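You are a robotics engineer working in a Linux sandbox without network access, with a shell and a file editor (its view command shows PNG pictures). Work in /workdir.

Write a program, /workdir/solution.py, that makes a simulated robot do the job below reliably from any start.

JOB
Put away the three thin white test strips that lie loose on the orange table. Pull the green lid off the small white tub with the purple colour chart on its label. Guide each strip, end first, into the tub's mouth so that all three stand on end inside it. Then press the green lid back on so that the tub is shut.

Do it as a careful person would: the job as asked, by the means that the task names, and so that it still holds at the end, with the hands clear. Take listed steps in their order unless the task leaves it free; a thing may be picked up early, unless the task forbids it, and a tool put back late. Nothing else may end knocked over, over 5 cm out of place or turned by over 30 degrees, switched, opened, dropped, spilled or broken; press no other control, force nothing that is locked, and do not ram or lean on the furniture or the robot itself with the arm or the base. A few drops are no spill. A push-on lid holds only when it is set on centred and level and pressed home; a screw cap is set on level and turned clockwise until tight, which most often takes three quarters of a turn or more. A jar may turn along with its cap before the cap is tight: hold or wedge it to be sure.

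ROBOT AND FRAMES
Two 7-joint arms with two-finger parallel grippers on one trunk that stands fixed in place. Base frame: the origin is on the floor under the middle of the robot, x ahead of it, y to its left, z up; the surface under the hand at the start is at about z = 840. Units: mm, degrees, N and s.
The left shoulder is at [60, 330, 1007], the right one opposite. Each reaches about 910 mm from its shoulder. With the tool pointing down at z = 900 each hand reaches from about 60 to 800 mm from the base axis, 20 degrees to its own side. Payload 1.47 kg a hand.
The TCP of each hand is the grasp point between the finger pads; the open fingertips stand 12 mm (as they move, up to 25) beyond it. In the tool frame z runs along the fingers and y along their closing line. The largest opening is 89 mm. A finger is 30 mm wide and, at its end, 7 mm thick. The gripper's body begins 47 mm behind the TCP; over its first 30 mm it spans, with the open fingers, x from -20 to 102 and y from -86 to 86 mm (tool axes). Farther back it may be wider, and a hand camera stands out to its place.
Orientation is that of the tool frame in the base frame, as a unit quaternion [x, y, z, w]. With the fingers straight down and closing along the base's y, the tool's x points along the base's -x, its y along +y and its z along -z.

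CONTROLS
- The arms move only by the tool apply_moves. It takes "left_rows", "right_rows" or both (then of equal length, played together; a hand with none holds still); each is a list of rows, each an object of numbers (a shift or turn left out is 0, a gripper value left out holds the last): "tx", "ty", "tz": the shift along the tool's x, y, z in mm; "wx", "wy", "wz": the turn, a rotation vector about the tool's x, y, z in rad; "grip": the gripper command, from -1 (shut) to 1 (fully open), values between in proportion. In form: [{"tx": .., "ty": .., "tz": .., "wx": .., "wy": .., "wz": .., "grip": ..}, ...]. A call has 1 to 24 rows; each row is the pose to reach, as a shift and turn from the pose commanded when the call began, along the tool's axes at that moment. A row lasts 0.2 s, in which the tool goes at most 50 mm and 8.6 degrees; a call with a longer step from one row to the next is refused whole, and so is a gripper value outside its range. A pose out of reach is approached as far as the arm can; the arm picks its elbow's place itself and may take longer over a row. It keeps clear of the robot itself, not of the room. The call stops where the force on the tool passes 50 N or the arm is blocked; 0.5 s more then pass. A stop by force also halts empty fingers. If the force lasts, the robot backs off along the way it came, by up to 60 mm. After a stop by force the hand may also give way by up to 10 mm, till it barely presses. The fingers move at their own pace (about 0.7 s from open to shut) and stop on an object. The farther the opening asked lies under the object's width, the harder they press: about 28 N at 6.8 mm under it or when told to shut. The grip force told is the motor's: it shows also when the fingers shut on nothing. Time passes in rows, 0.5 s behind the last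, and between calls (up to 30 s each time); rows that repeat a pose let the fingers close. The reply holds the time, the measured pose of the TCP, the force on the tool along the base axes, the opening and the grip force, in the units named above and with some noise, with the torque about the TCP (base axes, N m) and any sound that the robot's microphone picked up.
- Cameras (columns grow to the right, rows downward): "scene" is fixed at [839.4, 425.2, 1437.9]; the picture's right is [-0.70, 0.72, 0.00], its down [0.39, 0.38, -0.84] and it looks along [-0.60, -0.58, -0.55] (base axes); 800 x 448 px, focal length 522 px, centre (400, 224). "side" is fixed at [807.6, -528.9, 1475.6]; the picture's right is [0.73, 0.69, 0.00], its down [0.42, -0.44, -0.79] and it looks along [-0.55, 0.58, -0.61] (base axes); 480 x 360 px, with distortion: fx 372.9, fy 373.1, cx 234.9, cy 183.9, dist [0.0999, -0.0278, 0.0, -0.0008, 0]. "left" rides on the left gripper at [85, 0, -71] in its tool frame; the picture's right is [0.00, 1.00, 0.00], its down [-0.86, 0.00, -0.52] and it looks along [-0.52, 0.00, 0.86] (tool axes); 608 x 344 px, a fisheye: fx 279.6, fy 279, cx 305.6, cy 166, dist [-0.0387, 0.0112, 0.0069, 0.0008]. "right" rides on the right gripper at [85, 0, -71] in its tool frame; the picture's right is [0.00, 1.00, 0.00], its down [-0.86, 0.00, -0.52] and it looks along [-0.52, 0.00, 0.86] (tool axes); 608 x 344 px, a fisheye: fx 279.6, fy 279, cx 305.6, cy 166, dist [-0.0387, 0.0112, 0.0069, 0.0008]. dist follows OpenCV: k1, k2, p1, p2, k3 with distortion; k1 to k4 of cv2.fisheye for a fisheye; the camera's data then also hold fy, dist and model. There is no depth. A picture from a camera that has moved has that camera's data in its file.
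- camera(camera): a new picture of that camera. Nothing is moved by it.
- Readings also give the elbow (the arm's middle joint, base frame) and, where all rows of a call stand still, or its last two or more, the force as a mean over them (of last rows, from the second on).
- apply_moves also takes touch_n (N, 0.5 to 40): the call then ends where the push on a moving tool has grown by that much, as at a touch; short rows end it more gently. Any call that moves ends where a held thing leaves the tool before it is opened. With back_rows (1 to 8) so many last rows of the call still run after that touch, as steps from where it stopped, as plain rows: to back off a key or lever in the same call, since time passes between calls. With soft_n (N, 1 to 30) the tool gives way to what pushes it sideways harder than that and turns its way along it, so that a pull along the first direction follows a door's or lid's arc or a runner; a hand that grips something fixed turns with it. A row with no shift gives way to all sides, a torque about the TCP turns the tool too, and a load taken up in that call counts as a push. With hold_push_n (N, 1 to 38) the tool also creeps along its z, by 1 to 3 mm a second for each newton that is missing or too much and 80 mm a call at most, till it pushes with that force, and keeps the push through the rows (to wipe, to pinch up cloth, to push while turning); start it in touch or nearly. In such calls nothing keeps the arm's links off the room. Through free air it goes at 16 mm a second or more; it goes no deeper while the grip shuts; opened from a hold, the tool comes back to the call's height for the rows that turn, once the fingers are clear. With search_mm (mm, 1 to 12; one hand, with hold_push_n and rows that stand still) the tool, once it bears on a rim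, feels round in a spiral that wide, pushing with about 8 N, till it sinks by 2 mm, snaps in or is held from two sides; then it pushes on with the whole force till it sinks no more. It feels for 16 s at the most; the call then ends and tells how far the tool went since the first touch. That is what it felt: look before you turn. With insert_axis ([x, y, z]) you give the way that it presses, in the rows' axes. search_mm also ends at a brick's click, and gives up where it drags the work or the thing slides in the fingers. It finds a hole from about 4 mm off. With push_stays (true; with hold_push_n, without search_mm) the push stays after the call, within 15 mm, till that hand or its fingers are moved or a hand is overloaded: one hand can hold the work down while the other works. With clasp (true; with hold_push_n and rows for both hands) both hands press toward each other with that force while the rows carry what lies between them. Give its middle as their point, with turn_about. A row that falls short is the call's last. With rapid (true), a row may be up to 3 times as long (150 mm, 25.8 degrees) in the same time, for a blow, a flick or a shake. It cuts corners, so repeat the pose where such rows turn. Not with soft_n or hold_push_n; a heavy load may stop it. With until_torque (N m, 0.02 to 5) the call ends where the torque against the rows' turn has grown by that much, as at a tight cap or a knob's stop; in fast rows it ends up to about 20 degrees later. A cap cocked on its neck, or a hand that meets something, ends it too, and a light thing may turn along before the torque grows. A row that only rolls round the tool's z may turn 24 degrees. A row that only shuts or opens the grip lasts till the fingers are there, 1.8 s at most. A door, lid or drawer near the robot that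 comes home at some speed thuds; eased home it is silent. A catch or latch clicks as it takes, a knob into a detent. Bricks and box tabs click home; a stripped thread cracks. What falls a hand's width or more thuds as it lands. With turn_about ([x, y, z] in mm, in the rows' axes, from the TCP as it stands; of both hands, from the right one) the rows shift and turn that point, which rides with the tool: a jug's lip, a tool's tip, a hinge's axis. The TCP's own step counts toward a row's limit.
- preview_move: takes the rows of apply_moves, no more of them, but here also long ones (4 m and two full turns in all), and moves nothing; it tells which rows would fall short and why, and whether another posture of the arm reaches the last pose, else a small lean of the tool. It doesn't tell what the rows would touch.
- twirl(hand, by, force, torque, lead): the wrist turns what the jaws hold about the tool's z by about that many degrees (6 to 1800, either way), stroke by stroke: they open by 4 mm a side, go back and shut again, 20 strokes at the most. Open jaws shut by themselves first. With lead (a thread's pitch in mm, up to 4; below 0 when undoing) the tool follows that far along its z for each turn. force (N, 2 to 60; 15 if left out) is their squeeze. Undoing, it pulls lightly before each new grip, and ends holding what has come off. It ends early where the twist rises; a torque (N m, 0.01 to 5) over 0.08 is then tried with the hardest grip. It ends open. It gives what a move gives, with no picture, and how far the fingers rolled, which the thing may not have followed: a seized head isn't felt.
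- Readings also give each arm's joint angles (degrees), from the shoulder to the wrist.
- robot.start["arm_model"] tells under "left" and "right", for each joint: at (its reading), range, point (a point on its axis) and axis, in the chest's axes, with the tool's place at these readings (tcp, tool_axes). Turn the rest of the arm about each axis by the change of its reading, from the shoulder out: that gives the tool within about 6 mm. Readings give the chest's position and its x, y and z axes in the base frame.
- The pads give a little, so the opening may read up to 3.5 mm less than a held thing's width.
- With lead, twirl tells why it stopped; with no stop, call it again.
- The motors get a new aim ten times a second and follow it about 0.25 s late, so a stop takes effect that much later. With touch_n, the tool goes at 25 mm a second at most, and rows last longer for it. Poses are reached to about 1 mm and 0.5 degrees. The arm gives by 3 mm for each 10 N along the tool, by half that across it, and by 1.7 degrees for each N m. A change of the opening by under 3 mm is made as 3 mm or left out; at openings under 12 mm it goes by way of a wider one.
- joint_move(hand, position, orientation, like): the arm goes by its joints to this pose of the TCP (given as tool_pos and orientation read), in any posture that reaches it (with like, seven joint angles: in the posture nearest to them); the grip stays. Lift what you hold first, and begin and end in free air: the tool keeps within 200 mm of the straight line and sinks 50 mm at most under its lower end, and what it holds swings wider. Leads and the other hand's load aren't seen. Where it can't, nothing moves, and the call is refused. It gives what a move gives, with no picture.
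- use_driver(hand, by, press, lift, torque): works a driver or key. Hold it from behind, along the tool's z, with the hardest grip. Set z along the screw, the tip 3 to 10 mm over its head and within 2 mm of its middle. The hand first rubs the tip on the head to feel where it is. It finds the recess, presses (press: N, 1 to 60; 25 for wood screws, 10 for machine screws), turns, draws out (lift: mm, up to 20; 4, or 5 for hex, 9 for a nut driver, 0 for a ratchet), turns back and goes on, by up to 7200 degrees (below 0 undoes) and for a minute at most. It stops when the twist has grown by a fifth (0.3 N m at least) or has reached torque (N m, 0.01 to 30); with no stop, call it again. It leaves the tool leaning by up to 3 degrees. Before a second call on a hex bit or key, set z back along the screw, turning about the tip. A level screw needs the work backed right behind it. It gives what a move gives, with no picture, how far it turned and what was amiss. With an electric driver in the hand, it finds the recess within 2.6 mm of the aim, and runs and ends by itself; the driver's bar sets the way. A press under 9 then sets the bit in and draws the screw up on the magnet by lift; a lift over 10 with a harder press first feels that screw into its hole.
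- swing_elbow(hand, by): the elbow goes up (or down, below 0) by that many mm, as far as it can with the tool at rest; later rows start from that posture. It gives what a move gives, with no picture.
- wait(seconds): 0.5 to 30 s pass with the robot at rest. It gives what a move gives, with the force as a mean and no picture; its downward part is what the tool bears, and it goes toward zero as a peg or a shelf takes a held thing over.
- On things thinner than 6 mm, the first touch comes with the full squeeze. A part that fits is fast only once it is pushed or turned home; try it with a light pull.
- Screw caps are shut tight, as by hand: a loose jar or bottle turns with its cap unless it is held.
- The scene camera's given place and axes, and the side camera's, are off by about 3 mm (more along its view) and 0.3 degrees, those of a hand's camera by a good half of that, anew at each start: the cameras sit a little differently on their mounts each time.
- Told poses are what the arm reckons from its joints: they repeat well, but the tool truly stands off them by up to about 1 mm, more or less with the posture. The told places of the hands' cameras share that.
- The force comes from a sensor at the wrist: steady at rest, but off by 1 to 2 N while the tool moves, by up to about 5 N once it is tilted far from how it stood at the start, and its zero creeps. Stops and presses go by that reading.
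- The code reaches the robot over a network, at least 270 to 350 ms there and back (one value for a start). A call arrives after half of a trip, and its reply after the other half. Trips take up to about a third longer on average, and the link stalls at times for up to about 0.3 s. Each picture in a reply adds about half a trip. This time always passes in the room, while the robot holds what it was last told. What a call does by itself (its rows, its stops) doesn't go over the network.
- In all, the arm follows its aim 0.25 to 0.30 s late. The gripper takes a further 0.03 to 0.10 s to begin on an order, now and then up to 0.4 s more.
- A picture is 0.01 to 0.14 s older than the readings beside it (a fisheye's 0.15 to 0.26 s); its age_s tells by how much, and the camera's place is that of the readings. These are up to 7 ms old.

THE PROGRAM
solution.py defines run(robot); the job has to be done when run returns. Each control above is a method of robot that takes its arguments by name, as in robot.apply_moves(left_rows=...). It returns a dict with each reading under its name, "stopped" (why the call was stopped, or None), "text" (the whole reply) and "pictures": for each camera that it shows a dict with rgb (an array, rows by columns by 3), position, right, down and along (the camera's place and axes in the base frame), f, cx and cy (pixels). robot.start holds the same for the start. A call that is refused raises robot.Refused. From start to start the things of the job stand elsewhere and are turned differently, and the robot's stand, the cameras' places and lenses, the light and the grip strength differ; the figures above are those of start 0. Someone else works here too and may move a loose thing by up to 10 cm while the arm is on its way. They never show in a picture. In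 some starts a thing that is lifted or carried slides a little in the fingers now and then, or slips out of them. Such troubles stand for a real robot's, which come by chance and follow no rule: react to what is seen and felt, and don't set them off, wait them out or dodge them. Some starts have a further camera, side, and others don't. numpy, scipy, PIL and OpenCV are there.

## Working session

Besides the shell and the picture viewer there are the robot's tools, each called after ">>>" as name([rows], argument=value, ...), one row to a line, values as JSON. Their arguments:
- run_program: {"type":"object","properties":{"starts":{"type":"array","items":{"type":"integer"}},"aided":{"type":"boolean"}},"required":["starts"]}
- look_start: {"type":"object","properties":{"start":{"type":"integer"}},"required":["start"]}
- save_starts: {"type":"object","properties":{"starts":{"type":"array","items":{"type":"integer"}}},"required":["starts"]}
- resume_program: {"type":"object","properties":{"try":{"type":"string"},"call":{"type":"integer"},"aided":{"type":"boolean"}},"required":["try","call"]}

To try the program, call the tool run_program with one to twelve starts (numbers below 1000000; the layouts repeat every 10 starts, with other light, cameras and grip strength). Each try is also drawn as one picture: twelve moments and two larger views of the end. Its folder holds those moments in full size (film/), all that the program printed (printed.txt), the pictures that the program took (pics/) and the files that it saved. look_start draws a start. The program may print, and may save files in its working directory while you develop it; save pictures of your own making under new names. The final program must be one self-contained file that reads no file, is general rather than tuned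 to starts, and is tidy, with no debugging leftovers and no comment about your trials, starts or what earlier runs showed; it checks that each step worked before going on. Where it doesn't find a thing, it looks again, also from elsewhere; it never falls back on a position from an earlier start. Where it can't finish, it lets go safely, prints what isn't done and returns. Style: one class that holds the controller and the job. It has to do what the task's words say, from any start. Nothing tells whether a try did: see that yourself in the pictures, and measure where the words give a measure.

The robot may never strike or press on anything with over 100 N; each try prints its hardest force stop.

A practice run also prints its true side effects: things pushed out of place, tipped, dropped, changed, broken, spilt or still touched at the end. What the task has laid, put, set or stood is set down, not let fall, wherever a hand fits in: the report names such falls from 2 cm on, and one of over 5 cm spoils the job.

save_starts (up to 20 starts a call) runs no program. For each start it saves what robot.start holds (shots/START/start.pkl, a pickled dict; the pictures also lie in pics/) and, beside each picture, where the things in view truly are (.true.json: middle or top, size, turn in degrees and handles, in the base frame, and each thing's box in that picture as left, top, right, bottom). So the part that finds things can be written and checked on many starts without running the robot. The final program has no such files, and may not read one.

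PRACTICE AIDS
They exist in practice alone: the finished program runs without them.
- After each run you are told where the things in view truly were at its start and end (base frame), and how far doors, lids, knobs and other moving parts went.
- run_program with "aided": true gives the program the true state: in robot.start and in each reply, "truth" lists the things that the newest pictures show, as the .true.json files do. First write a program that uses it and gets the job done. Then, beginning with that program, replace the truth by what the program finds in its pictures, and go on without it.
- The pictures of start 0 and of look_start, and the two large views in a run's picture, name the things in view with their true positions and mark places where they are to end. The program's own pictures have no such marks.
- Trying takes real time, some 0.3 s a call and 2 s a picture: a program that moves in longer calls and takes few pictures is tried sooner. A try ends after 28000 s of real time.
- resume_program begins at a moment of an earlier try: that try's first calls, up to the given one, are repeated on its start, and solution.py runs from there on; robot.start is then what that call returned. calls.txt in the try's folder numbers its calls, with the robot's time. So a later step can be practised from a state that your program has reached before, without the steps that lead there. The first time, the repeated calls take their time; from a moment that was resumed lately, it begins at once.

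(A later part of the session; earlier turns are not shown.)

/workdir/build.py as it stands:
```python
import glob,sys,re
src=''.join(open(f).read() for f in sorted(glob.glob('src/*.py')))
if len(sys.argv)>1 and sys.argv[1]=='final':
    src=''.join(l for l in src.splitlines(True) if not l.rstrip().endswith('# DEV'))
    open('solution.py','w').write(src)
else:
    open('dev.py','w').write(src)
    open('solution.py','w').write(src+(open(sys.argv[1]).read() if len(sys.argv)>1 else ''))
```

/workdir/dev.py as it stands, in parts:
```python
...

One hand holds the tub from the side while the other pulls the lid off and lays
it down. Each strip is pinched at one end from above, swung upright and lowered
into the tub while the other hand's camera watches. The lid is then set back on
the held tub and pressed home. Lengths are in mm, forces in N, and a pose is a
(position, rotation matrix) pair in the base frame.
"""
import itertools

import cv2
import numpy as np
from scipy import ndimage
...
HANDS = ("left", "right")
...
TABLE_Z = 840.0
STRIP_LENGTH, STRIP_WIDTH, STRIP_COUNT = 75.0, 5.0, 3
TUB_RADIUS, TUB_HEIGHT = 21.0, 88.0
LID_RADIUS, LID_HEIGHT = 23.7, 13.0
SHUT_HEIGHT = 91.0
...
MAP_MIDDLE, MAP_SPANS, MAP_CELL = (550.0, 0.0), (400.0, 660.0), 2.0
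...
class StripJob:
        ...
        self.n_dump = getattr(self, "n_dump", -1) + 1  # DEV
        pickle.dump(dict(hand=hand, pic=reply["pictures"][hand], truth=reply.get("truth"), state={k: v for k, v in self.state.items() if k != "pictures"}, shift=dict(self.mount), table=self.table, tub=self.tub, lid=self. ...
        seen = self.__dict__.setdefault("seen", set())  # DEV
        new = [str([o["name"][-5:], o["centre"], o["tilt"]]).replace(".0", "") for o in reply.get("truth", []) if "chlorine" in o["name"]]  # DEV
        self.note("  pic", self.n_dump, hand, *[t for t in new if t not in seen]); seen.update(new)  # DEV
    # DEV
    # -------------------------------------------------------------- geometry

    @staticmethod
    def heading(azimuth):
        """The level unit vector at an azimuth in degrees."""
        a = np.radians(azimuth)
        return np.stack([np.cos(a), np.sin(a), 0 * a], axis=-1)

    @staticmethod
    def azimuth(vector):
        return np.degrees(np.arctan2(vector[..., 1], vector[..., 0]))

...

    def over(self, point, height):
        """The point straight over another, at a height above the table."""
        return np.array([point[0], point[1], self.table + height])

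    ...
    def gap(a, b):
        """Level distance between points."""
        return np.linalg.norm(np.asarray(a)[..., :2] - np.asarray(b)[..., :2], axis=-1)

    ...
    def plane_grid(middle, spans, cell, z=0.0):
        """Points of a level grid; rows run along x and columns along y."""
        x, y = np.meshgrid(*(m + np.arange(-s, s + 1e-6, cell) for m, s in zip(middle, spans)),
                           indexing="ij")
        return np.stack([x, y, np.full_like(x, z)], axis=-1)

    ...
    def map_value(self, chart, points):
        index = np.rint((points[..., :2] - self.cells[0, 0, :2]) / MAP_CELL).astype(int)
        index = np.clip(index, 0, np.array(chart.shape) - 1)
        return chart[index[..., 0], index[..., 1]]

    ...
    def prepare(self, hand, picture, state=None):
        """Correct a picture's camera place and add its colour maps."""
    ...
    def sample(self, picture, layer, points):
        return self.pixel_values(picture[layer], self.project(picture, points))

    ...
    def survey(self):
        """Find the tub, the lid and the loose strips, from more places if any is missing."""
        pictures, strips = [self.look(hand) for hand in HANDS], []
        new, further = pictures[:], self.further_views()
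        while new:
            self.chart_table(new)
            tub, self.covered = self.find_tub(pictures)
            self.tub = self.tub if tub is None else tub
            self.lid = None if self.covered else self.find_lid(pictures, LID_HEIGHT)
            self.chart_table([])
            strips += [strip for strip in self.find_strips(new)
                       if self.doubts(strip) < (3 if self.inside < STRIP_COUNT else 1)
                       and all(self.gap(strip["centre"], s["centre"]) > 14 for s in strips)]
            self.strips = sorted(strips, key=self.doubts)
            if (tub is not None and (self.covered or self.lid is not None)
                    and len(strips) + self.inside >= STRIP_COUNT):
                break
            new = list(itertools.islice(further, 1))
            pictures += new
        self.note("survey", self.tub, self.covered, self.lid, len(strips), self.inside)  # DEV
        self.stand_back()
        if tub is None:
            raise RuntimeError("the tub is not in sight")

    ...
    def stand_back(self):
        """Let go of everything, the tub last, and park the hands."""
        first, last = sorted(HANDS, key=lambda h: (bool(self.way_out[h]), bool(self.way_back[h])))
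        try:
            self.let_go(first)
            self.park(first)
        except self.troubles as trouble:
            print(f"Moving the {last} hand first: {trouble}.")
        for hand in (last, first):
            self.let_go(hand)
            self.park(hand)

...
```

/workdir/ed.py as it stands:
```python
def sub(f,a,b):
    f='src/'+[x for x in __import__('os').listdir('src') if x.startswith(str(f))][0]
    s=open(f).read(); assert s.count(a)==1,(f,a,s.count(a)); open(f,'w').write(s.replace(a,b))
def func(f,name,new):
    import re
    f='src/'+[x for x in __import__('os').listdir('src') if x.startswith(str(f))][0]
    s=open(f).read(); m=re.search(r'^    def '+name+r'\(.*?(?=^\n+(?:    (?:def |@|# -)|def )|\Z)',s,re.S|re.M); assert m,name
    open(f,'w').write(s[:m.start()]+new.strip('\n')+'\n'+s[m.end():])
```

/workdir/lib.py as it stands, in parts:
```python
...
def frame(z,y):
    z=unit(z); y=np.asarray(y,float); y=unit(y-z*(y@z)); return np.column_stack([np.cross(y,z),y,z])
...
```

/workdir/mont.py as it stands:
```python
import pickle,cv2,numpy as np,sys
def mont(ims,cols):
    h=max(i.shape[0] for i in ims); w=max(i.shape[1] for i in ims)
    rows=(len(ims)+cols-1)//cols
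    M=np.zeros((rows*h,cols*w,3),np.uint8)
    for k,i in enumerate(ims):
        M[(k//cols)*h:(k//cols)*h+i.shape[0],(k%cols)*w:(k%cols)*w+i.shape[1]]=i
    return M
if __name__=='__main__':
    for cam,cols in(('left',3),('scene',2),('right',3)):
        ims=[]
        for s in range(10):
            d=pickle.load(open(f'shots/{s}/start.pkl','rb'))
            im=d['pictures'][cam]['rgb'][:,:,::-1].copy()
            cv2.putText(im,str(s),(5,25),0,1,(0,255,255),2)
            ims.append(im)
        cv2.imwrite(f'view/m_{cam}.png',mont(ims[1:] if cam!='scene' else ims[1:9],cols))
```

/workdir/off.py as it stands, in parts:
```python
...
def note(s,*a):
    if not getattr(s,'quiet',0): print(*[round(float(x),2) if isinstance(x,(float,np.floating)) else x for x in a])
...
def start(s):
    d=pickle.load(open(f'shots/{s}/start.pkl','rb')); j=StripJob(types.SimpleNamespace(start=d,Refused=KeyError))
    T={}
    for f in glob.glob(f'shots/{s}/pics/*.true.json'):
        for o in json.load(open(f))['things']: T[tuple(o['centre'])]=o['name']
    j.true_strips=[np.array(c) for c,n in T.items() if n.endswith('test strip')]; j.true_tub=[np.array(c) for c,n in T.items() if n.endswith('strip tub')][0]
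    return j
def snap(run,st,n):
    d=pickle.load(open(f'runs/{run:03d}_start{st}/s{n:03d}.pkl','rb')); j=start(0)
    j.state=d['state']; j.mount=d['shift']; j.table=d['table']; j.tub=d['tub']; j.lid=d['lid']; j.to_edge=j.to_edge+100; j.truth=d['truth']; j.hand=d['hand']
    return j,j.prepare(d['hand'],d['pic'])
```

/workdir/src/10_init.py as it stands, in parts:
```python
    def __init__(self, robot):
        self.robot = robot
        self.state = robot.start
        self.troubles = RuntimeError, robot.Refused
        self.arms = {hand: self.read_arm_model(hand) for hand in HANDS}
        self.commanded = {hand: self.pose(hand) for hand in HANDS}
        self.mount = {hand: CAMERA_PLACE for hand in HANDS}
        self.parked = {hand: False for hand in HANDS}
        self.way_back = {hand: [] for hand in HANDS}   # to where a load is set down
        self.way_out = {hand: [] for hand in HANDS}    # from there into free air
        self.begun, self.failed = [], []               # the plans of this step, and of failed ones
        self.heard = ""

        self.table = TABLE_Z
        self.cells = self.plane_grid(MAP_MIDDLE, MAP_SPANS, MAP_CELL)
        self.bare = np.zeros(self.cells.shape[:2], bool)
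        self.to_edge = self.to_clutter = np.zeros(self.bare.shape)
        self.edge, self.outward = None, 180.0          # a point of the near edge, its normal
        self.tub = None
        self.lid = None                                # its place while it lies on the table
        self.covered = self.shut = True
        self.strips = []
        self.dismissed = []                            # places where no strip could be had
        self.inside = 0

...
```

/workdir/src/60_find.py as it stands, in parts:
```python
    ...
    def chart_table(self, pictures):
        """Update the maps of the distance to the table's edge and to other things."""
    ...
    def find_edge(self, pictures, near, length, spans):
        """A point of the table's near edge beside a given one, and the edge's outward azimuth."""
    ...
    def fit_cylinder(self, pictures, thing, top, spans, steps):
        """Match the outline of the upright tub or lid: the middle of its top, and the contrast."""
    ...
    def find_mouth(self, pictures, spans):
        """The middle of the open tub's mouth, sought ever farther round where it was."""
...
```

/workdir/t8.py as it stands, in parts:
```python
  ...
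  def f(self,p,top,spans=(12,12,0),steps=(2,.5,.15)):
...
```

```bash
cd /workdir && grep -n "pic 3[5-9]\|pic 4[01]\|survey\|SETBACK" runs/028_start32/log.txt | tail -14 | cut -c1-200; cat off.py; cat t13.py | head -40
```

```text
14:11 survey [560.15 253.85 931.  ] True None 3 0
46:83 survey [563.25 252.85 928.  ] False [499.35 423.85 853.  ] 3 0
71:152 survey [562.75 253.5  928.  ] False [499.5  424.15 853.  ] 2 1
97:221 survey [563.05 253.3  928.  ] False [499.65 423.85 853.  ] 1 2
120:287 survey [562.55 253.45 928.  ] False [499.65 424.   853.  ] 0 3
135:316   pic 35 left ['strip', [562, 268, 881], 4] ['b lid', [561, 256, 957], 0]
136:316   pic 36 right
144:342   pic 37 right ['strip', [564, 253, 878], 17]
148:360   pic 38 left ['strip', [563, 257, 878], 17] ['strip', [563, 268, 881], 4]
149:360   pic 39 right
151:360 survey [560.25 254.3  931.  ] True None 0 3
import pickle,glob,json,time,types
from dev import *
from mont import mont
np.set_printoptions(precision=2,suppress=True,linewidth=170)
def note(s,*a):
    if not getattr(s,'quiet',0): print(*[round(float(x),2) if isinstance(x,(float,np.floating)) else x for x in a])
StripJob.note=note
def start(s):
    d=pickle.load(open(f'shots/{s}/start.pkl','rb')); j=StripJob(types.SimpleNamespace(start=d,Refused=KeyError))
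    T={}
    for f in glob.glob(f'shots/{s}/pics/*.true.json'):
        for o in json.load(open(f))['things']: T[tuple(o['centre'])]=o['name']
    j.true_strips=[np.array(c) for c,n in T.items() if n.endswith('test strip')]; j.true_tub=[np.array(c) for c,n in T.items() if n.endswith('strip tub')][0]
    return j
def snap(run,st,n):
    d=pickle.load(open(f'runs/{run:03d}_start{st}/s{n:03d}.pkl','rb')); j=start(0)
    j.state=d['state']; j.mount=d['shift']; j.table=d['table']; j.tub=d['tub']; j.lid=d['lid']; j.to_edge=j.to_edge+100; j.truth=d['truth']; j.hand=d['hand']
    return j,j.prepare(d['hand'],d['pic'])
from off import *
import re
from multiprocessing import Pool
def work(f):
    run,st=map(int,re.findall(r'\d+',f)); out=[]; L=open(f).read().split('\n'); tub=lid=None; purpose=''
    for i,l in enumerate(L):
        if ' begin ' in l: purpose=l.split()[2]
        if ' pic ' not in l: continue
        n=int(l.split()[2]); nx=L[i+1]
        if not (purpose in('hold','reach') or 'mouth? 20' in nx or purpose=='park' and n%5==0): continue
        j,p=snap(run,st,n); j.quiet=1
        for o in j.truth:
            if o['name'].endswith('lid'): lid=np.array(o['centre'])
            if o['name'].endswith('tub'): tub=np.array(o['centre'])
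        if purpose=='park' or 'lid?' in nx:
            if lid[2]>930: continue
            t=lid+7*UP; q=j.fit_cylinder([p],'lid',t,(8,8,0),(2,.5,.15))
            out.append((f'lid{"on" if lid[2]>900 else "off"}-{purpose}',q[1],j.gap(q[0],t),run,st,n))
        if 'mouth? 20' in nx:
            t=j.over(tub,88); q=j.fit_cylinder([p],'tub',t,(20,20,0),(2,.5,.15))
            out.append((f'mouth-{purpose}',q[1],j.gap(q[0],t),run,st,n))
            u=j.heading(n*77.); q=j.fit_cylinder([p],'tub',t+(45+n%5*12)*u,(20,20,0),(2,.5,.15))
            if j.gap(q[0],t+(45+n%5*12)*u)<15: out.append((f'FALSE-{purpose}',-q[1],0,run,st,n))
            if 'held?' in L[i+2]:
                rec=[]; j.note=lambda *a: rec.append(a); e=j.find_held_strip(p,OTHER[j.hand]); _,root,end,lev=rec[0]
                pos,R=j.pose(OTHER[j.hand]); S=[np.array(o['centre']) for o in j.truth if o['name'].endswith('strip') and o['centre'][2]>940]
                t=R.T@(S[0]-pos) if S else None
                out.append(('held',lev,abs(t[2]-(21+root+(end-root)*27.5/65)) if S else 0,run,st,n)); out.append(('heldend',-abs(end),abs(t[1]) if S else 0,run,st,n)); out.append(('heldx',t[0] if S else -42,t[0] if S else -42,run,st,n))
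    return out
R=sum(Pool(8).map(work,[f for f in sorted(glob.glob('runs/0[23]*/log.txt')) if f[5:8] in '024 025 026 028 030']),[])
for k in sorted({r[0] for r in R}):
    A=sorted(r[1:] for r in R if r[0]==k); a=np.array(A)
    print(k,len(A),'q',np.percentile(a[:,0],[0,2,10,50]),'err',np.percentile(a[:,1],[50,90,100]),[x[2:] for x in A[:3]],A[np.argmax(a[:,1])][2:])
```

```bash
cd /workdir && cat > e1.py <<'EOF'
from ed import *
func('60','find_lid','''
    def match_lid(self, picture, height, near=None):
        """The middle and the quality of each green disc of the lid's size at that height."""
        middle, spans = (MAP_MIDDLE, MAP_SPANS) if near is None else (near[:2], (60, 60))
        points = self.plane_grid(middle, spans, MAP_CELL, self.table + height)
        radius = self.gap(self.plane_grid((0, 0), (36, 36), MAP_CELL), (0, 0))
        disc, ring = radius < LID_RADIUS - 2, (radius > LID_RADIUS + 5) & (radius < 36)
        match = cv2.filter2D(self.sample(picture, "green", points), -1,
                             disc / disc.sum() - ring / ring.sum())
        spots, count = ndimage.label((match > 0.55) & (self.map_value(self.to_edge, points) > 0))
        return [self.fit_cylinder([picture], "lid", points[peak], (8, 8, 0), (2, 0.5, 0.15))
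                for peak in ndimage.maximum_position(match, spots, range(count + 1))[1:]]

    def find_lid(self, pictures, height, near=None):
        """The middle of the lid's top, if it shows at that height over the table."""
        found = [match for picture in pictures for match in self.match_lid(picture, height, near)]
        place, quality = max(found, key=lambda match: match[1], default=(None, 0))
        self.note("   lid?", height, place, quality)  # DEV
        return place if quality > (0.64 if near is None else 0.5) else None
''')
func('60','find_tub','''
    def find_tub(self, pictures):
        """The tub's place, or None, and whether the lid is on it."""
        found = []
        for picture in pictures:
            for place, quality in self.match_lid(picture, SHUT_HEIGHT):
                _, body = self.fit_cylinder([picture], "tub", self.over(place, TUB_HEIGHT),
                                            (6, 6, 0), [2])
                if quality > 0.45: self.note("   lid? 91", place, quality, body)  # DEV
                if quality > 0.5 and body > 0.65:
                    found.append((place, quality))
        if found:
            return max(found, key=lambda match: match[1])[0], True
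        if self.tub is None:
            return None, True
        return self.find_mouth(pictures, (12, 150)), False
''')
EOF
grep -q "def match_lid" src/60_find.py || python3 e1.py; python3 build.py
cat > t16.py <<'EOF'
from off import *
import re
from multiprocessing import Pool
def work(f):
    run,st=map(int,re.findall(r'\d+',f)); out=[]; L=open(f).read().split('\n'); purpose=''
    J,p0=snap(run,st,0); p1=snap(run,st,1)[1]; J.quiet=1; j0=start(st%20); P=[j0.prepare(h,j0.robot.start['pictures'][h]) for h in HANDS]+[p0,p1]
    J.edge,J.outward=J.find_edge(P,J.over((350,0),0),900,(200,200)); J.chart_table(P)
    for i,l in enumerate(L):
        if ' begin ' in l: purpose=l.split()[2]
        if ' pic ' not in l: continue
        n=int(l.split()[2])
        if purpose=='park' and 'lid? 91' in L[i+1]:
            sv=[x for x in L[i:] if ' survey ' in x][0]
            nums=[np.array(x.split(),float) for x in re.findall(r'\[(.*?)\]',sv)]; cov='True' in sv
            j,q=snap(run,st,n); p=snap(run,st,n-1)[1]; J.tub=j.tub
            t=time.time(); tub,c=J.find_tub([p,q]); lid=None if c else J.find_lid([p,q],13)
            out.append((run,st,n,c==cov,-1 if tub is None else J.gap(tub,nums[0]),0 if cov else -1 if lid is None else J.gap(lid,nums[1]),time.time()-t))
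    return out
R=np.array(sum(Pool(2).map(work,[f for f in sorted(glob.glob('runs/0[23]*/log.txt')) if f[5:8] in '024 026 028 030']),[]),float)
print(len(R),R[:,3].mean(),R[:,4:].max(axis=0),(R[:,4:6]<0).sum(axis=0)); print(R[(R[:,3]<1)|(R[:,4:6]<0).any(axis=1)|(R[:,4:6]>4).any(axis=1)])
EOF
timeout 550 python3 t16.py
```

```text
321 1.0 [6.12 4.7  0.4 ] [0 1]
[[26.   20.    8.    1.    4.85  0.    0.15]
 [26.   20.   14.    1.    6.02  0.    0.17]
 [26.   20.   34.    1.    0.    4.7   0.31]
 [26.   20.   76.    1.    5.7   0.    0.14]
 [26.   28.   15.    1.    0.   -1.    0.34]
 [28.   20.   39.    1.    6.12  0.    0.17]]
```

```bash
cd /workdir && cat > e2.py <<'EOF'
from ed import *
import glob,re
sub('60','''        return [self.fit_cylinder([picture], "lid", points[peak], (8, 8, 0), (2, 0.5, 0.15))
                for peak in ndimage.maximum_position(match, spots, range(count + 1))[1:]]
''','''        guesses = [points[ndimage.maximum_position(match, spots, n + 1)] for n in range(count)]
        return [self.fit_cylinder([picture], "lid", guess, (8, 8, 0), (2, 0.5, 0.15))
                for guess in guesses]
''')
sub('10','''        self.table = TABLE_Z\n''','')
sub('10','''        self.heard = ""\n''','''        self.setbacks = 0                              # steps that have failed in a row\n        self.heard = ""\n''')
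for f in glob.glob('src/*.py'):
    s=open(f).read(); open(f,'w').write(re.sub(r'self\.table\b','TABLE_Z',s))
sub('20','''    def over(self, point, height):''','''    @staticmethod\n    def over(point, height):''')
sub('70','''        """Find the tub, the lid and the loose strips, from more places if any is missing."""''','''        """Find the tub, the lid and the loose strips.

        It looks from more places while any of them is missing, and after repeated setbacks.
        """''')
sub('70','''                    and len(strips) + self.inside >= STRIP_COUNT):''','''                    and len(strips) + self.inside >= STRIP_COUNT and len(pictures) > self.setbacks):''')
sub('90','''                    break
            except self.troubles as trouble:
                self.failed += self.begun
''','''                    break
                self.setbacks = 0
            except self.troubles as trouble:
                self.setbacks += 1
                self.failed += self.begun
''')
sub('00','''One hand holds the tub from the side while the other pulls the lid off and lays
it down. Each strip is pinched at one end from above, swung upright and lowered
into the tub while the other hand's camera watches. The lid is then set back on
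the held tub and pressed home. Lengths are in mm, forces in N, and a pose is a
(position, rotation matrix) pair in the base frame.
''','''One hand holds the tub from the side while the other pulls the lid off and lays
it down. A strip that stands on its long edge is pinched at one end from above;
one that lies flat is slid part way over the table's edge and taken by its faces.
It is swung upright and lowered into the tub while the other hand's camera
watches. The lid is then set back on the held tub and pressed home. The table is
surveyed before every step, so whatever has moved or slipped is found afresh.

Lengths are in mm, forces in N, and a pose is a (position, rotation matrix) pair
in the base frame.
''')
EOF
grep -q "self.setbacks" src/10_init.py || python3 e2.py; python3 build.py; cat t4.py | head -50; cat sb
```

```text
from off import *
def scene(run,st,n,covered=False):
    j0=start(st%20); j0.chart_table([j0.prepare(h,j0.state['pictures'][h]) for h in HANDS])
    j,p=snap(run,st,n); _,q=snap(run,st,n+1); j.bare=j0.bare; j.quiet=1
    j.chart_table([snap(run,st,k)[1] for k in (2,3)]+[p,q]); j.tub,j.covered=j.find_tub([p,q]); j.lid=None if j.covered else j.find_lid([p,q],13); j.chart_table([])
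    j.strips=j.find_strips([p,q]); j.quiet=0; return j
def mapim(j):
    im=np.zeros(j.bare.shape+(3,),np.uint8); im[j.to_edge>0]=(60,90,200); im[j.to_clutter<0]//=2; im[j.raw_clutter]=255
    return cv2.resize(im[::-1,::-1],None,fx=.6,fy=.6,interpolation=cv2.INTER_AREA)
if __name__=='__main__':
    cv2.imwrite('view/a.png',mont([mapim(scene(r,s,2)) for r,s in [(17,0)]+[(23,s) for s in range(1,6)]],3))
#!/bin/bash
# sb RUN: context of setbacks
for d in runs/$(printf %03d $1)_start*; do if grep -q SETBACK $d/log.txt; then echo "== $d"; grep -vE "begin park|pic [0-9]+ (left|right)$|lid\?|mouth\?|   strip \[" $d/log.txt | sed -e "s/the commanded pose is now the measured one//; s/'stopped': 'stopped in//" | grep -B${2:-2} -A1 SETBACK | grep -v '^--' | cut -c1-170; fi; done
```

>>> run_program(starts=[50,51,52,53,54,55,56,57,58,59])

```text
start 50: the program ran to its end; ended at 541 s after 231 calls; force stops 0; side effects: none; picture: runs/031_start50/film.png
truly, at the start (base frame, mm): chlorine strip tub middle [432.0, 51.0, 884.0], turned -18.0 degrees; chlorine test strip middle [464.0, 123.0, 842.0], turned -10.0 degrees; chlorine test strip middle [484.0, -117.0, 842.0], turned 170.0 degrees; chlorine test strip middle [504.0, -227.0, 842.0], turned -10.0 degrees; chlorine strip tub lid middle [432.0, 51.0, 924.0], turned -18.0 degrees; lab beaker middle [660.0, -210.0, 887.0], turned -90.0 degrees; sample cell middle [662.0, -68.0, 872.0], turned -90.0 degrees; sample cell middle [650.0, -30.0, 872.0], turned -90.0 degrees; scrubbing brush middle [650.0, 283.0, 882.0], turned -86.0 degrees; sample cell middle [674.0, -106.0, 872.0], turned -90.0 degrees
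truly, at the end (base frame, mm): chlorine strip tub middle [418.0, 52.0, 884.0], turned -18.0 degrees; chlorine test strip middle [407.0, 53.0, 881.0], turned 87.0 degrees; chlorine test strip middle [408.0, 53.0, 881.0], turned 77.0 degrees; chlorine test strip middle [420.0, 59.0, 879.0], turned 28.0 degrees; biofilm spray trigger middle [660.0, -523.0, 1065.0], turned to -0.0 degrees (shut 0.0, open 20.0); chlorine strip tub lid middle [418.0, 52.0, 924.0], turned -19.0 degrees
truly, parts that move: biofilm spray trigger turns from 0 (shut) to 20 (open) degrees: -0 at the start, -0 to -0 on the way, -0 at the end; power key slides from 0 (shut) to 2 (open) mm: -0 at the start, -0 to -0 on the way, -0 at the end; zero key slides from 0 (shut) to 2 (open) mm: -0 at the start, -0 to -0 on the way, -0 at the end; read key slides from 0 (shut) to 2 (open) mm: -0 at the start, -0 to -0 on the way, -0 at the end; meter hood turns from 0 (shut) to 105 (open) degrees: -0 at the start, -0 to -0 on the way, -0 at the end
Moving the right hand first: found no way to park.
Setback: found no way to park.
Setback: the strip did not go into the tub.
Setback: the tub has moved.
Done: the strips stand in the tub and it is shut.

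start 51: the program ran to its end; ended at 374 s after 167 calls; force stops 0; side effects: none; picture: runs/031_start51/film.png
truly, at the start (base frame, mm): chlorine strip tub middle [377.0, 143.0, 884.0], turned 14.0 degrees; chlorine test strip middle [464.0, 173.0, 842.0], turned -10.0 degrees; chlorine test strip middle [484.0, -67.0, 842.0], turned 170.0 degrees; chlorine test strip middle [504.0, -177.0, 842.0], turned -10.0 degrees; chlorine strip tub lid middle [377.0, 143.0, 924.0], turned 14.0 degrees; lab beaker middle [660.0, -160.0, 887.0], turned -90.0 degrees
truly, at the end (base frame, mm): chlorine strip tub middle [383.0, 139.0, 884.0], turned 14.0 degrees; chlorine test strip middle [394.0, 134.0, 881.0], turned 57.0 degrees; chlorine test strip middle [382.0, 129.0, 881.0], turned 151.0 degrees; chlorine test strip middle [379.0, 131.0, 881.0], turned 165.0 degrees; biofilm spray trigger middle [660.0, -473.0, 1065.0], turned to -0.0 degrees (shut 0.0, open 20.0); chlorine strip tub lid middle [383.0, 139.0, 924.0], turned 9.0 degrees; biofilm spray middle [660.0, -510.0, 975.0], turned -90.0 degrees
truly, parts that move: biofilm spray trigger turns from 0 (shut) to 20 (open) degrees: -0 at the start, -0 to -0 on the way, -0 at the end; power key slides from 0 (shut) to 2 (open) mm: -0 at the start, -0 to -0 on the way, -0 at the end; zero key slides from 0 (shut) to 2 (open) mm: -0 at the start, -0 to -0 on the way, -0 at the end; read key slides from 0 (shut) to 2 (open) mm: -0 at the start, -0 to -0 on the way, -0 at the end; meter hood turns from 0 (shut) to 105 (open) degrees: -0 at the start, -0 to -0 on the way, -0 at the end
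Done: the strips stand in the tub and it is shut.

start 52: the program ran to its end; ended at 3267 s after 1284 calls; force stops 0; side effects: none; picture: runs/031_start52/film.png
truly, at the start (base frame, mm): chlorine strip tub middle [562.0, 255.0, 884.0], turned 66.0 degrees; chlorine test strip middle [464.0, 223.0, 842.0], turned -10.0 degrees; chlorine test strip middle [484.0, -17.0, 842.0], turned 170.0 degrees; chlorine test strip middle [504.0, -127.0, 842.0], turned -10.0 degrees; chlorine strip tub lid middle [562.0, 255.0, 924.0], turned 66.0 degrees; lab beaker middle [660.0, -110.0, 887.0], turned -90.0 degrees; sample cell middle [662.0, 32.0, 872.0], turned -90.0 degrees; sample cell middle [650.0, 70.0, 872.0], turned -90.0 degrees; sample cell middle [674.0, -6.0, 872.0], turned -90.0 degrees
truly, at the end (base frame, mm): chlorine strip tub middle [567.0, 261.0, 884.0], turned 72.0 degrees; chlorine test strip middle [568.0, 260.0, 878.0], turned 138.0 degrees; chlorine test strip middle [570.0, 262.0, 878.0], turned -3.0 degrees; chlorine test strip middle [568.0, 265.0, 878.0], turned 57.0 degrees; biofilm spray trigger middle [660.0, -423.0, 1065.0], turned to -0.0 degrees (shut 0.0, open 20.0); chlorine strip tub lid middle [507.0, 396.0, 846.0], turned -75.0 degrees; biofilm spray middle [660.0, -460.0, 975.0], turned -90.0 degrees
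truly, parts that move: biofilm spray trigger turns from 0 (shut) to 20 (open) degrees: -0 at the start, -0 to -0 on the way, -0 at the end; power key slides from 0 (shut) to 2 (open) mm: -0 at the start, -0 to -0 on the way, -0 at the end; zero key slides from 0 (shut) to 2 (open) mm: -0 at the start, -0 to -0 on the way, -0 at the end; read key slides from 0 (shut) to 2 (open) mm: -0 at the start, -0 to -0 on the way, -0 at the end; meter hood turns from 0 (shut) to 105 (open) degrees: -0 at the start, -0 to -0 on the way, -0 at the end; scale tare button slides from 0 (shut) to 2 (open) mm: -0 at the start, -0 to -0 on the way, -0 at the end
Setback: something slipped from the left hand.
Setback: something slipped from the left hand.
Setback: no strip lies where one was seen.
Setback: the lid did not go over the rim.
Setback: the lid did not go over the rim.
Setback: the lid did not go over the rim.
Setback: the lid did not go over the rim.
Setback: the lid did not go over the rim.
Setback: the lid did not go over the rim.
Moving the right hand first: something slipped from the left hand.
Setback: the lid did not go over the rim.
Setback: the lid did not go over the rim.
Setback: the lid did not go over the rim.
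Setback: the lid did not go over the rim.
Setback: no strip lies where one was seen.
Setback: the lid did not go over the rim.
Setback: the lid did not go over the rim.
Setback: the lid did not go over the rim.
Setback: found no way to park.
Setback: the lid did not go over the rim.
Setback: the lid did not go over the rim.
Setback: the lid did not go over the rim.
Setback: the lid did not go over the rim.
Moving the right hand first: something slipped from the left hand.
Setback: the lid did not go over the rim.
Not done: the lid is not pressed home.

start 53: the program ran to its end; ended at 420 s after 195 calls; force stops 0; side effects: none; picture: runs/031_start53/film.png
truly, at the start (base frame, mm): chlorine strip tub middle [423.0, 147.0, 884.0], turned -121.0 degrees; chlorine test strip middle [414.0, 223.0, 842.0], turned -10.0 degrees; chlorine test strip middle [434.0, -17.0, 842.0], turned 170.0 degrees; chlorine test strip middle [454.0, -127.0, 842.0], turned -10.0 degrees; chlorine strip tub lid middle [423.0, 147.0, 924.0], turned -121.0 degrees; lab beaker middle [610.0, -110.0, 887.0], turned -90.0 degrees; biofilm spray trigger middle [610.0, -423.0, 1065.0], turned to -0.0 degrees (shut 0.0, open 20.0); sample cell middle [624.0, -6.0, 872.0], turned -90.0 degrees; sample cell middle [612.0, 32.0, 872.0], turned -90.0 degrees; scrubbing brush middle [600.0, 383.0, 882.0], turned -86.0 degrees; grout brush middle [614.0, 198.0, 848.0], turned -90.0 degrees; sample cell middle [600.0, 70.0, 872.0], turned -90.0 degrees; power key middle [610.0, -282.0, 878.0], slid to -0.0 (shut 0.0, open 2.0)
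truly, at the end (base frame, mm): chlorine strip tub middle [425.0, 144.0, 884.0], turned -121.0 degrees; chlorine test strip middle [426.0, 145.0, 878.0], turned -115.0 degrees; biofilm spray trigger middle [610.0, -423.0, 1065.0], turned to -0.0 degrees (shut 0.0, open 20.0); chlorine strip tub lid middle [425.0, 144.0, 924.0], turned -121.0 degrees; biofilm spray middle [610.0, -460.0, 975.0], turned -90.0 degrees; scrubbing brush middle [600.0, 383.0, 882.0], turned -86.0 degrees; read key middle [610.0, -338.0, 878.0], slid to -0.0 (shut 0.0, open 2.0); zero key middle [610.0, -310.0, 878.0], slid to -0.0 (shut 0.0, open 2.0); power key middle [610.0, -282.0, 878.0], slid to -0.0 (shut 0.0, open 2.0)
truly, parts that move: biofilm spray trigger turns from 0 (shut) to 20 (open) degrees: -0 at the start, -0 to -0 on the way, -0 at the end; power key slides from 0 (shut) to 2 (open) mm: -0 at the start, -0 to -0 on the way, -0 at the end; read key slides from 0 (shut) to 2 (open) mm: -0 at the start, -0 to -0 on the way, -0 at the end; zero key slides from 0 (shut) to 2 (open) mm: -0 at the start, -0 to -0 on the way, -0 at the end; meter hood turns from 0 (shut) to 105 (open) degrees: -0 at the start, -0 to -0 on the way, -0 at the end
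Setback: something slipped from the left hand.
Done: the strips stand in the tub and it is shut.

start 54: the program ran to its end; ended at 401 s after 189 calls; force stops 0; side effects: none; picture: runs/031_start54/film.png
truly, at the start (base frame, mm): chlorine strip tub middle [457.0, 150.0, 884.0], turned 166.0 degrees; chlorine test strip middle [464.0, 223.0, 842.0], turned -10.0 degrees; chlorine test strip middle [484.0, -17.0, 842.0], turned 170.0 degrees; chlorine test strip middle [504.0, -127.0, 842.0], turned -10.0 degrees; chlorine strip tub lid middle [457.0, 150.0, 924.0], turned 166.0 degrees; lab beaker middle [660.0, -110.0, 887.0], turned -90.0 degrees; sample cell middle [674.0, -6.0, 872.0], turned -90.0 degrees; sample cell middle [662.0, 32.0, 872.0], turned -90.0 degrees; sample cell middle [650.0, 70.0, 872.0], turned -90.0 degrees; biofilm spray trigger middle [660.0, -423.0, 1065.0], turned to -0.0 degrees (shut 0.0, open 20.0)
truly, at the end (base frame, mm): chlorine strip tub middle [459.0, 149.0, 884.0], turned 167.0 degrees; chlorine test strip middle [458.0, 140.0, 881.0], turned -15.0 degrees; biofilm spray trigger middle [660.0, -423.0, 1065.0], turned to -0.0 degrees (shut 0.0, open 20.0); chlorine strip tub lid middle [459.0, 149.0, 924.0], turned 161.0 degrees; biofilm spray middle [660.0, -460.0, 975.0], turned -90.0 degrees
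truly, parts that move: biofilm spray trigger turns from 0 (shut) to 20 (open) degrees: -0 at the start, -0 to -0 on the way, -0 at the end; power key slides from 0 (shut) to 2 (open) mm: -0 at the start, -0 to -0 on the way, -0 at the end; zero key slides from 0 (shut) to 2 (open) mm: -0 at the start, -0 to -0 on the way, -0 at the end; read key slides from 0 (shut) to 2 (open) mm: -0 at the start, -0 to -0 on the way, -0 at the end; meter hood turns from 0 (shut) to 105 (open) degrees: -0 at the start, -0 to -0 on the way, -0 at the end
Setback: something slipped from the right hand.
Done: the strips stand in the tub and it is shut.

start 55: the program ran to its end; ended at 374 s after 167 calls; force stops 0; side effects: none; picture: runs/031_start55/film.png
truly, at the start (base frame, mm): chlorine strip tub middle [360.0, 186.0, 884.0], turned -45.0 degrees; chlorine test strip middle [464.0, 123.0, 842.0], turned -10.0 degrees; chlorine test strip middle [484.0, -117.0, 842.0], turned 170.0 degrees; chlorine test strip middle [504.0, -227.0, 842.0], turned -10.0 degrees; chlorine strip tub lid middle [360.0, 186.0, 924.0], turned -45.0 degrees; sample cell middle [650.0, -30.0, 872.0], turned -90.0 degrees; sample cell middle [662.0, -68.0, 872.0], turned -90.0 degrees; sample cell middle [674.0, -106.0, 872.0], turned -90.0 degrees; scrubbing brush middle [650.0, 283.0, 882.0], turned -86.0 degrees; lab beaker middle [660.0, -210.0, 887.0], turned -90.0 degrees
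truly, at the end (base frame, mm): chlorine strip tub middle [360.0, 186.0, 884.0], turned -45.0 degrees; chlorine test strip middle [360.0, 189.0, 878.0], turned 92.0 degrees; chlorine strip tub lid middle [360.0, 186.0, 924.0], turned -45.0 degrees; biofilm spray trigger middle [660.0, -523.0, 1065.0], turned to -0.0 degrees (shut 0.0, open 20.0)
truly, parts that move: biofilm spray trigger turns from 0 (shut) to 20 (open) degrees: -0 at the start, -0 to -0 on the way, -0 at the end; power key slides from 0 (shut) to 2 (open) mm: -0 at the start, -0 to -0 on the way, -0 at the end; zero key slides from 0 (shut) to 2 (open) mm: -0 at the start, -0 to -0 on the way, -0 at the end; read key slides from 0 (shut) to 2 (open) mm: -0 at the start, -0 to -0 on the way, -0 at the end; meter hood turns from 0 (shut) to 105 (open) degrees: -0 at the start, -0 to -0 on the way, -0 at the end
Done: the strips stand in the tub and it is shut.

start 56: the program ran to its end; ended at 403 s after 187 calls; force stops 0; side effects: none; picture: runs/031_start56/film.png
truly, at the start (base frame, mm): chlorine strip tub middle [386.0, 123.0, 884.0], turned -117.0 degrees; chlorine test strip middle [464.0, 223.0, 842.0], turned -10.0 degrees; chlorine test strip middle [484.0, -17.0, 842.0], turned 170.0 degrees; chlorine test strip middle [504.0, -127.0, 842.0], turned -10.0 degrees; chlorine strip tub lid middle [386.0, 123.0, 924.0], turned -117.0 degrees; lab beaker middle [660.0, -110.0, 887.0], turned -90.0 degrees; biofilm spray trigger middle [660.0, -423.0, 1065.0], turned to -0.0 degrees (shut 0.0, open 20.0)
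truly, at the end (base frame, mm): chlorine strip tub middle [386.0, 123.0, 884.0], turned -116.0 degrees; chlorine test strip middle [389.0, 124.0, 878.0], turned 46.0 degrees; biofilm spray trigger middle [660.0, -423.0, 1065.0], turned to -0.0 degrees (shut 0.0, open 20.0); chlorine strip tub lid middle [386.0, 122.0, 924.0], turned -112.0 degrees; biofilm spray middle [660.0, -460.0, 975.0], turned -90.0 degrees
truly, parts that move: biofilm spray trigger turns from 0 (shut) to 20 (open) degrees: -0 at the start, -0 to -0 on the way, -0 at the end; power key slides from 0 (shut) to 2 (open) mm: -0 at the start, -0 to -0 on the way, -0 at the end; zero key slides from 0 (shut) to 2 (open) mm: -0 at the start, -0 to -0 on the way, -0 at the end; read key slides from 0 (shut) to 2 (open) mm: -0 at the start, -0 to -0 on the way, -0 at the end; meter hood turns from 0 (shut) to 105 (open) degrees: -0 at the start, -0 to -0 on the way, -0 at the end
Setback: something slipped from the left hand.
Done: the strips stand in the tub and it is shut.

start 57: the program ran to its end; ended at 354 s after 166 calls; force stops 0; side effects: none; picture: runs/031_start57/film.png
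truly, at the start (base frame, mm): chlorine strip tub middle [568.0, 258.0, 884.0], turned -9.0 degrees; chlorine test strip middle [464.0, 173.0, 842.0], turned -10.0 degrees; chlorine test strip middle [484.0, -67.0, 842.0], turned 170.0 degrees; chlorine test strip middle [504.0, -177.0, 842.0], turned -10.0 degrees; chlorine strip tub lid middle [568.0, 258.0, 924.0], turned -9.0 degrees; scrubbing brush middle [650.0, 333.0, 882.0], turned -86.0 degrees; lab beaker middle [660.0, -160.0, 887.0], turned -90.0 degrees
truly, at the end (base frame, mm): chlorine strip tub middle [569.0, 257.0, 884.0], turned -10.0 degrees; biofilm spray trigger middle [660.0, -473.0, 1065.0], turned to -0.0 degrees (shut 0.0, open 20.0); chlorine strip tub lid middle [569.0, 257.0, 924.0], turned -53.0 degrees; biofilm spray middle [660.0, -510.0, 975.0], turned -90.0 degrees
truly, parts that move: biofilm spray trigger turns from 0 (shut) to 20 (open) degrees: -0 at the start, -0 to -0 on the way, -0 at the end; power key slides from 0 (shut) to 2 (open) mm: -0 at the start, -0 to -0 on the way, -0 at the end; zero key slides from 0 (shut) to 2 (open) mm: -0 at the start, -0 to -0 on the way, -0 at the end; read key slides from 0 (shut) to 2 (open) mm: -0 at the start, -0 to -0 on the way, -0 at the end; meter hood turns from 0 (shut) to 105 (open) degrees: -0 at the start, -0 to -0 on the way, -0 at the end
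Done: the strips stand in the tub and it is shut.

start 58: the program ran to its end; ended at 447 s after 203 calls; force stops 0; side effects: none; picture: runs/031_start58/film.png
truly, at the start (base frame, mm): chlorine strip tub middle [613.0, 315.0, 884.0], turned 126.0 degrees; chlorine test strip middle [514.0, 223.0, 842.0], turned -10.0 degrees; chlorine test strip middle [534.0, -17.0, 842.0], turned 170.0 degrees; chlorine test strip middle [554.0, -127.0, 842.0], turned -10.0 degrees; chlorine strip tub lid middle [613.0, 315.0, 924.0], turned 126.0 degrees; scrubbing brush middle [700.0, 383.0, 882.0], turned -86.0 degrees; sample cell middle [700.0, 70.0, 872.0], turned -90.0 degrees; lab beaker middle [710.0, -110.0, 887.0], turned -90.0 degrees; grout brush middle [714.0, 198.0, 848.0], turned -90.0 degrees
truly, at the end (base frame, mm): chlorine strip tub middle [617.0, 314.0, 884.0], turned 124.0 degrees; chlorine test strip middle [618.0, 317.0, 879.0], turned -71.0 degrees; chlorine test strip middle [615.0, 315.0, 879.0], turned 44.0 degrees; chlorine test strip middle [619.0, 314.0, 879.0], turned 116.0 degrees; chlorine strip tub lid middle [617.0, 314.0, 924.0], turned 79.0 degrees; biofilm spray trigger middle [710.0, -423.0, 1065.0], turned to -0.0 degrees (shut 0.0, open 20.0)
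truly, parts that move: biofilm spray trigger turns from 0 (shut) to 20 (open) degrees: -0 at the start, -0 to -0 on the way, -0 at the end; power key slides from 0 (shut) to 2 (open) mm: -0 at the start, -0 to -0 on the way, -0 at the end; zero key slides from 0 (shut) to 2 (open) mm: -0 at the start, -0 to -0 on the way, -0 at the end; read key slides from 0 (shut) to 2 (open) mm: -0 at the start, -0 to -0 on the way, -0 at the end; meter hood turns from 0 (shut) to 105 (open) degrees: -0 at the start, -0 to -0 on the way, -0 at the end
Setback: no strip lies where one was seen.
Setback: no strip lies where one was seen.
Done: the strips stand in the tub and it is shut.

start 59: the program ran to its end; ended at 431 s after 195 calls; force stops 0; side effects: none; picture: runs/031_start59/film.png
truly, at the start (base frame, mm): chlorine strip tub middle [495.0, 91.0, 884.0], turned 80.0 degrees; chlorine test strip middle [414.0, 173.0, 842.0], turned -10.0 degrees; chlorine test strip middle [434.0, -67.0, 842.0], turned 170.0 degrees; chlorine test strip middle [454.0, -177.0, 842.0], turned -10.0 degrees; chlorine strip tub lid middle [495.0, 91.0, 924.0], turned 80.0 degrees; sample cell middle [600.0, 20.0, 872.0], turned -90.0 degrees; grout brush middle [614.0, 148.0, 848.0], turned -90.0 degrees; lab beaker middle [610.0, -160.0, 887.0], turned -90.0 degrees; sample cell middle [612.0, -18.0, 872.0], turned -90.0 degrees; scrubbing brush middle [600.0, 333.0, 882.0], turned -86.0 degrees; sample cell middle [624.0, -56.0, 872.0], turned -90.0 degrees; biofilm spray trigger middle [610.0, -473.0, 1065.0], turned to -0.0 degrees (shut 0.0, open 20.0)
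truly, at the end (base frame, mm): chlorine strip tub middle [478.0, 88.0, 884.0], turned 76.0 degrees; chlorine test strip middle [476.0, 91.0, 879.0], turned 56.0 degrees; chlorine test strip middle [467.0, 86.0, 881.0], turned -89.0 degrees; biofilm spray trigger middle [610.0, -473.0, 1065.0], turned to -0.0 degrees (shut 0.0, open 20.0); biofilm spray middle [610.0, -510.0, 975.0], turned -90.0 degrees; chlorine strip tub lid middle [478.0, 88.0, 924.0], turned 80.0 degrees; scrubbing brush middle [600.0, 333.0, 882.0], turned -86.0 degrees; zero key middle [610.0, -360.0, 878.0], slid to -0.0 (shut 0.0, open 2.0); read key middle [610.0, -388.0, 878.0], slid to -0.0 (shut 0.0, open 2.0); power key middle [610.0, -332.0, 878.0], slid to -0.0 (shut 0.0, open 2.0)
truly, parts that move: biofilm spray trigger turns from 0 (shut) to 20 (open) degrees: -0 at the start, -0 to -0 on the way, -0 at the end; zero key slides from 0 (shut) to 2 (open) mm: -0 at the start, -0 to -0 on the way, -0 at the end; read key slides from 0 (shut) to 2 (open) mm: -0 at the start, -0 to -0 on the way, -0 at the end; power key slides from 0 (shut) to 2 (open) mm: -0 at the start, -0 to -0 on the way, -0 at the end; meter hood turns from 0 (shut) to 105 (open) degrees: -0 at the start, -0 to -0 on the way, -0 at the end
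Setback: the strip did not go into the tub.
Done: the strips stand in the tub and it is shut.
```

```bash
cd /workdir; grep -nE "camera|survey|holding|lid gripped|lid held|lowered|searched|SETBACK|pulled|set down|begin (hold|reach)" runs/031_start52/log.txt | head -75 | cut -c1-170
```

```text
4:11 camera left [ 82.5   1.8 -68.4] 0.37
6:11 camera right [ 82.   -0.5 -64.8] 0.37
16:11 survey [561.   254.85 931.  ] True None 3 0
22:32 begin hold the tub right 6.56 {'azimuth': 30} [  54.   42.    1.   93. -141.   41.  153.]
29:40 holding [564.3  256.85 931.  ] 41.4 [-0.3 -0.4  0. ]
30:42 begin reach the lid left 0.15 {'azimuth': 30} [  9.   9.  -0. 112.  -0.  59.  39.]
33:49 lid gripped 47.5 [-0.7  0.2  0.1]
35:55 pulled 47.5 [-0.2 -0.2 -0.2] [-0.3 -0.2 -0.4]
38:58 SETBACK something slipped from the left hand
40:68 set down right [553.1 250.4 894. ]
51:78 survey [566.65 253.   928.  ] False [492.85 389.5  853.  ] 3 0
61:111 SETBACK something slipped from the left hand
79:131 survey [566.3  253.15 928.  ] False [493.5  390.15 853.  ] 3 0
106:204 survey [566.3  252.85 928.  ] False [492.85 388.85 853.  ] 2 1
116:226 SETBACK no strip lies where one was seen
126:234 survey [566.3 253.  928. ] False [492.5  388.65 853.  ] 2 1
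151:302 survey [565.9  253.45 928.  ] False [493.35 389.35 853.  ] 1 2
175:368 survey [566.05 253.15 928.  ] False [493.   389.15 853.  ] 0 3
176:377 begin hold the tub right 4.8 {'azimuth': 30} [  54.   42.    1.   93. -142.   41.  153.]
183:387 holding [563.6 256.3 928. ] 41.4 [ 0.1 -0.2 -1.1]
184:389 begin reach the lid left 0.53 {'azimuth': 30} [  0.  10.   9. 110.  -2.  61.  40.]
189:396 lid gripped 46.7 [ 0.  -0.2  0.8]
192:400 lid held [ -0.45  -0.55 -12.8 ] 0.98
193:407 lowered [ 0.25  0.35 -1.2 ] [-0.4 -0.2  1.5]
195:424 searched [ 5.45 -2.75 -1.5 ] [0.3 2.  7.1]
197:427 SETBACK the lid did not go over the rim
198:435 set down left [496.5 390.3 864.8]
200:444 set down right [552.5 250.  894.1]
208:454 survey [566.85 253.1  928.  ] False [493.85 389.   853.  ] 0 3
209:465 begin hold the tub right 7.74 {'azimuth': 60} [  48.   41.   -2.   94.  157.   37. -162.]
216:473 holding [563.35 257.45 928.  ] 41.4 [ 0.2 -0.2 -0.7]
217:475 begin reach the lid left 0.53 {'azimuth': 60} [  0.  10.   9. 110.  -2.  61.  70.]
222:482 lid gripped 46.7 [-0.4 -0.1  0.8]
225:485 lid held [ -3.    -4.35 -15.85] 0.65
226:492 lowered [ 0.95 -0.   -4.35] [-0.4 -0.4  1.3]
228:510 searched [ 5.15 -2.5  -4.45] [0.  2.5 7.9]
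230:512 SETBACK the lid did not go over the rim
231:519 set down left [497.1 390.8 864.5]
233:528 set down right [557.2 246.4 893.4]
247:551 survey [563.7  256.45 928.  ] False [496.2 386.3 853. ] 0 3
249:565 begin hold the tub right 8.13 {'azimuth': 75} [  42.   43.    1.   91.  130.   44. -147.]
256:574 holding [563.2 257.3 928. ] 41.0 [ 0.2 -0.2 -0.7]
257:576 begin reach the lid left 0.52 {'azimuth': 75} [  1.   9.   8. 111.  -1.  60.  84.]
262:582 lid gripped 47.5 [-0.3 -0.3  0.5]
265:585 lid held [ -1.    -2.85 -13.35] 0.85
266:592 lowered [ 0.1   0.15 -2.35] [-0.7 -0.3  1.1]
268:610 searched [ 5.4  -3.05 -2.25] [0.3 2.2 8.8]
270:612 SETBACK the lid did not go over the rim
271:619 set down left [497.3 391.2 864.2]
273:628 set down right [560.2 244.8 893.9]
294:662 survey [564.2  256.95 928.  ] False [496.15 388.8  853.  ] 0 3
296:674 begin hold the tub right 4.83 {'azimuth': 30} [  54.   42.    1.   92. -141.   41.  153.]
303:682 holding [564.55 257.75 928.  ] 41.0 [ 0.  -0.1 -1. ]
304:685 begin reach the lid left 0.58 {'azimuth': 30} [  0.   9.   8. 111.  -2.  60.  39.]
309:691 lid gripped 46.7 [-0.4 -0.3  0.5]
312:694 lid held [  0.7    1.85 -12.85] 0.85
313:701 lowered [ 0.35 -0.5  -1.65] [-0.6 -0.5  1.2]
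315:718 searched [ 5.25 -3.5  -1.65] [-1.1  2.   9. ]
317:720 SETBACK the lid did not go over the rim
318:728 set down left [499.3 390.5 864.2]
320:737 set down right [553.4 251.5 893.8]
348:780 survey [564.5 257.9 928. ] False [491.65 397.65 853.  ] 0 3
350:795 begin hold the tub right 7.66 {'azimuth': 60} [  48.   41.   -2.   93.  158.   37. -163.]
357:804 holding [563.8 258.3 928. ] 41.0 [-0.1  0.4 -1. ]
358:806 begin reach the lid left 0.53 {'azimuth': 60} [ -0.   9.   9. 111.  -2.  60.  69.]
363:812 lid gripped 46.7 [-0.5 -0.9  0.6]
366:816 lid held [-0.35  0.05 -9.85] 0.94
367:822 lowered [ 0.55 -0.35 -0.65] [-0.7 -0.9  1.3]
370:840 searched [ -3.35 -11.05  -1.15] [ 0.2 -1.1  7.5]
372:842 SETBACK the lid did not go over the rim
373:849 set down left [493.8 401.1 863.7]
375:858 set down right [557.6 247.1 894.6]
409:914 survey [564.   258.25 928.  ] False [492.15 396.5  853.  ] 0 3
411:925 begin hold the tub right 8.14 {'azimuth': 75} [  42.   44.    1.   90.  130.   44. -147.]
418:933 holding [563.7 258.8 928. ] 41.4 [-0.1 -0.3 -1.3]
```

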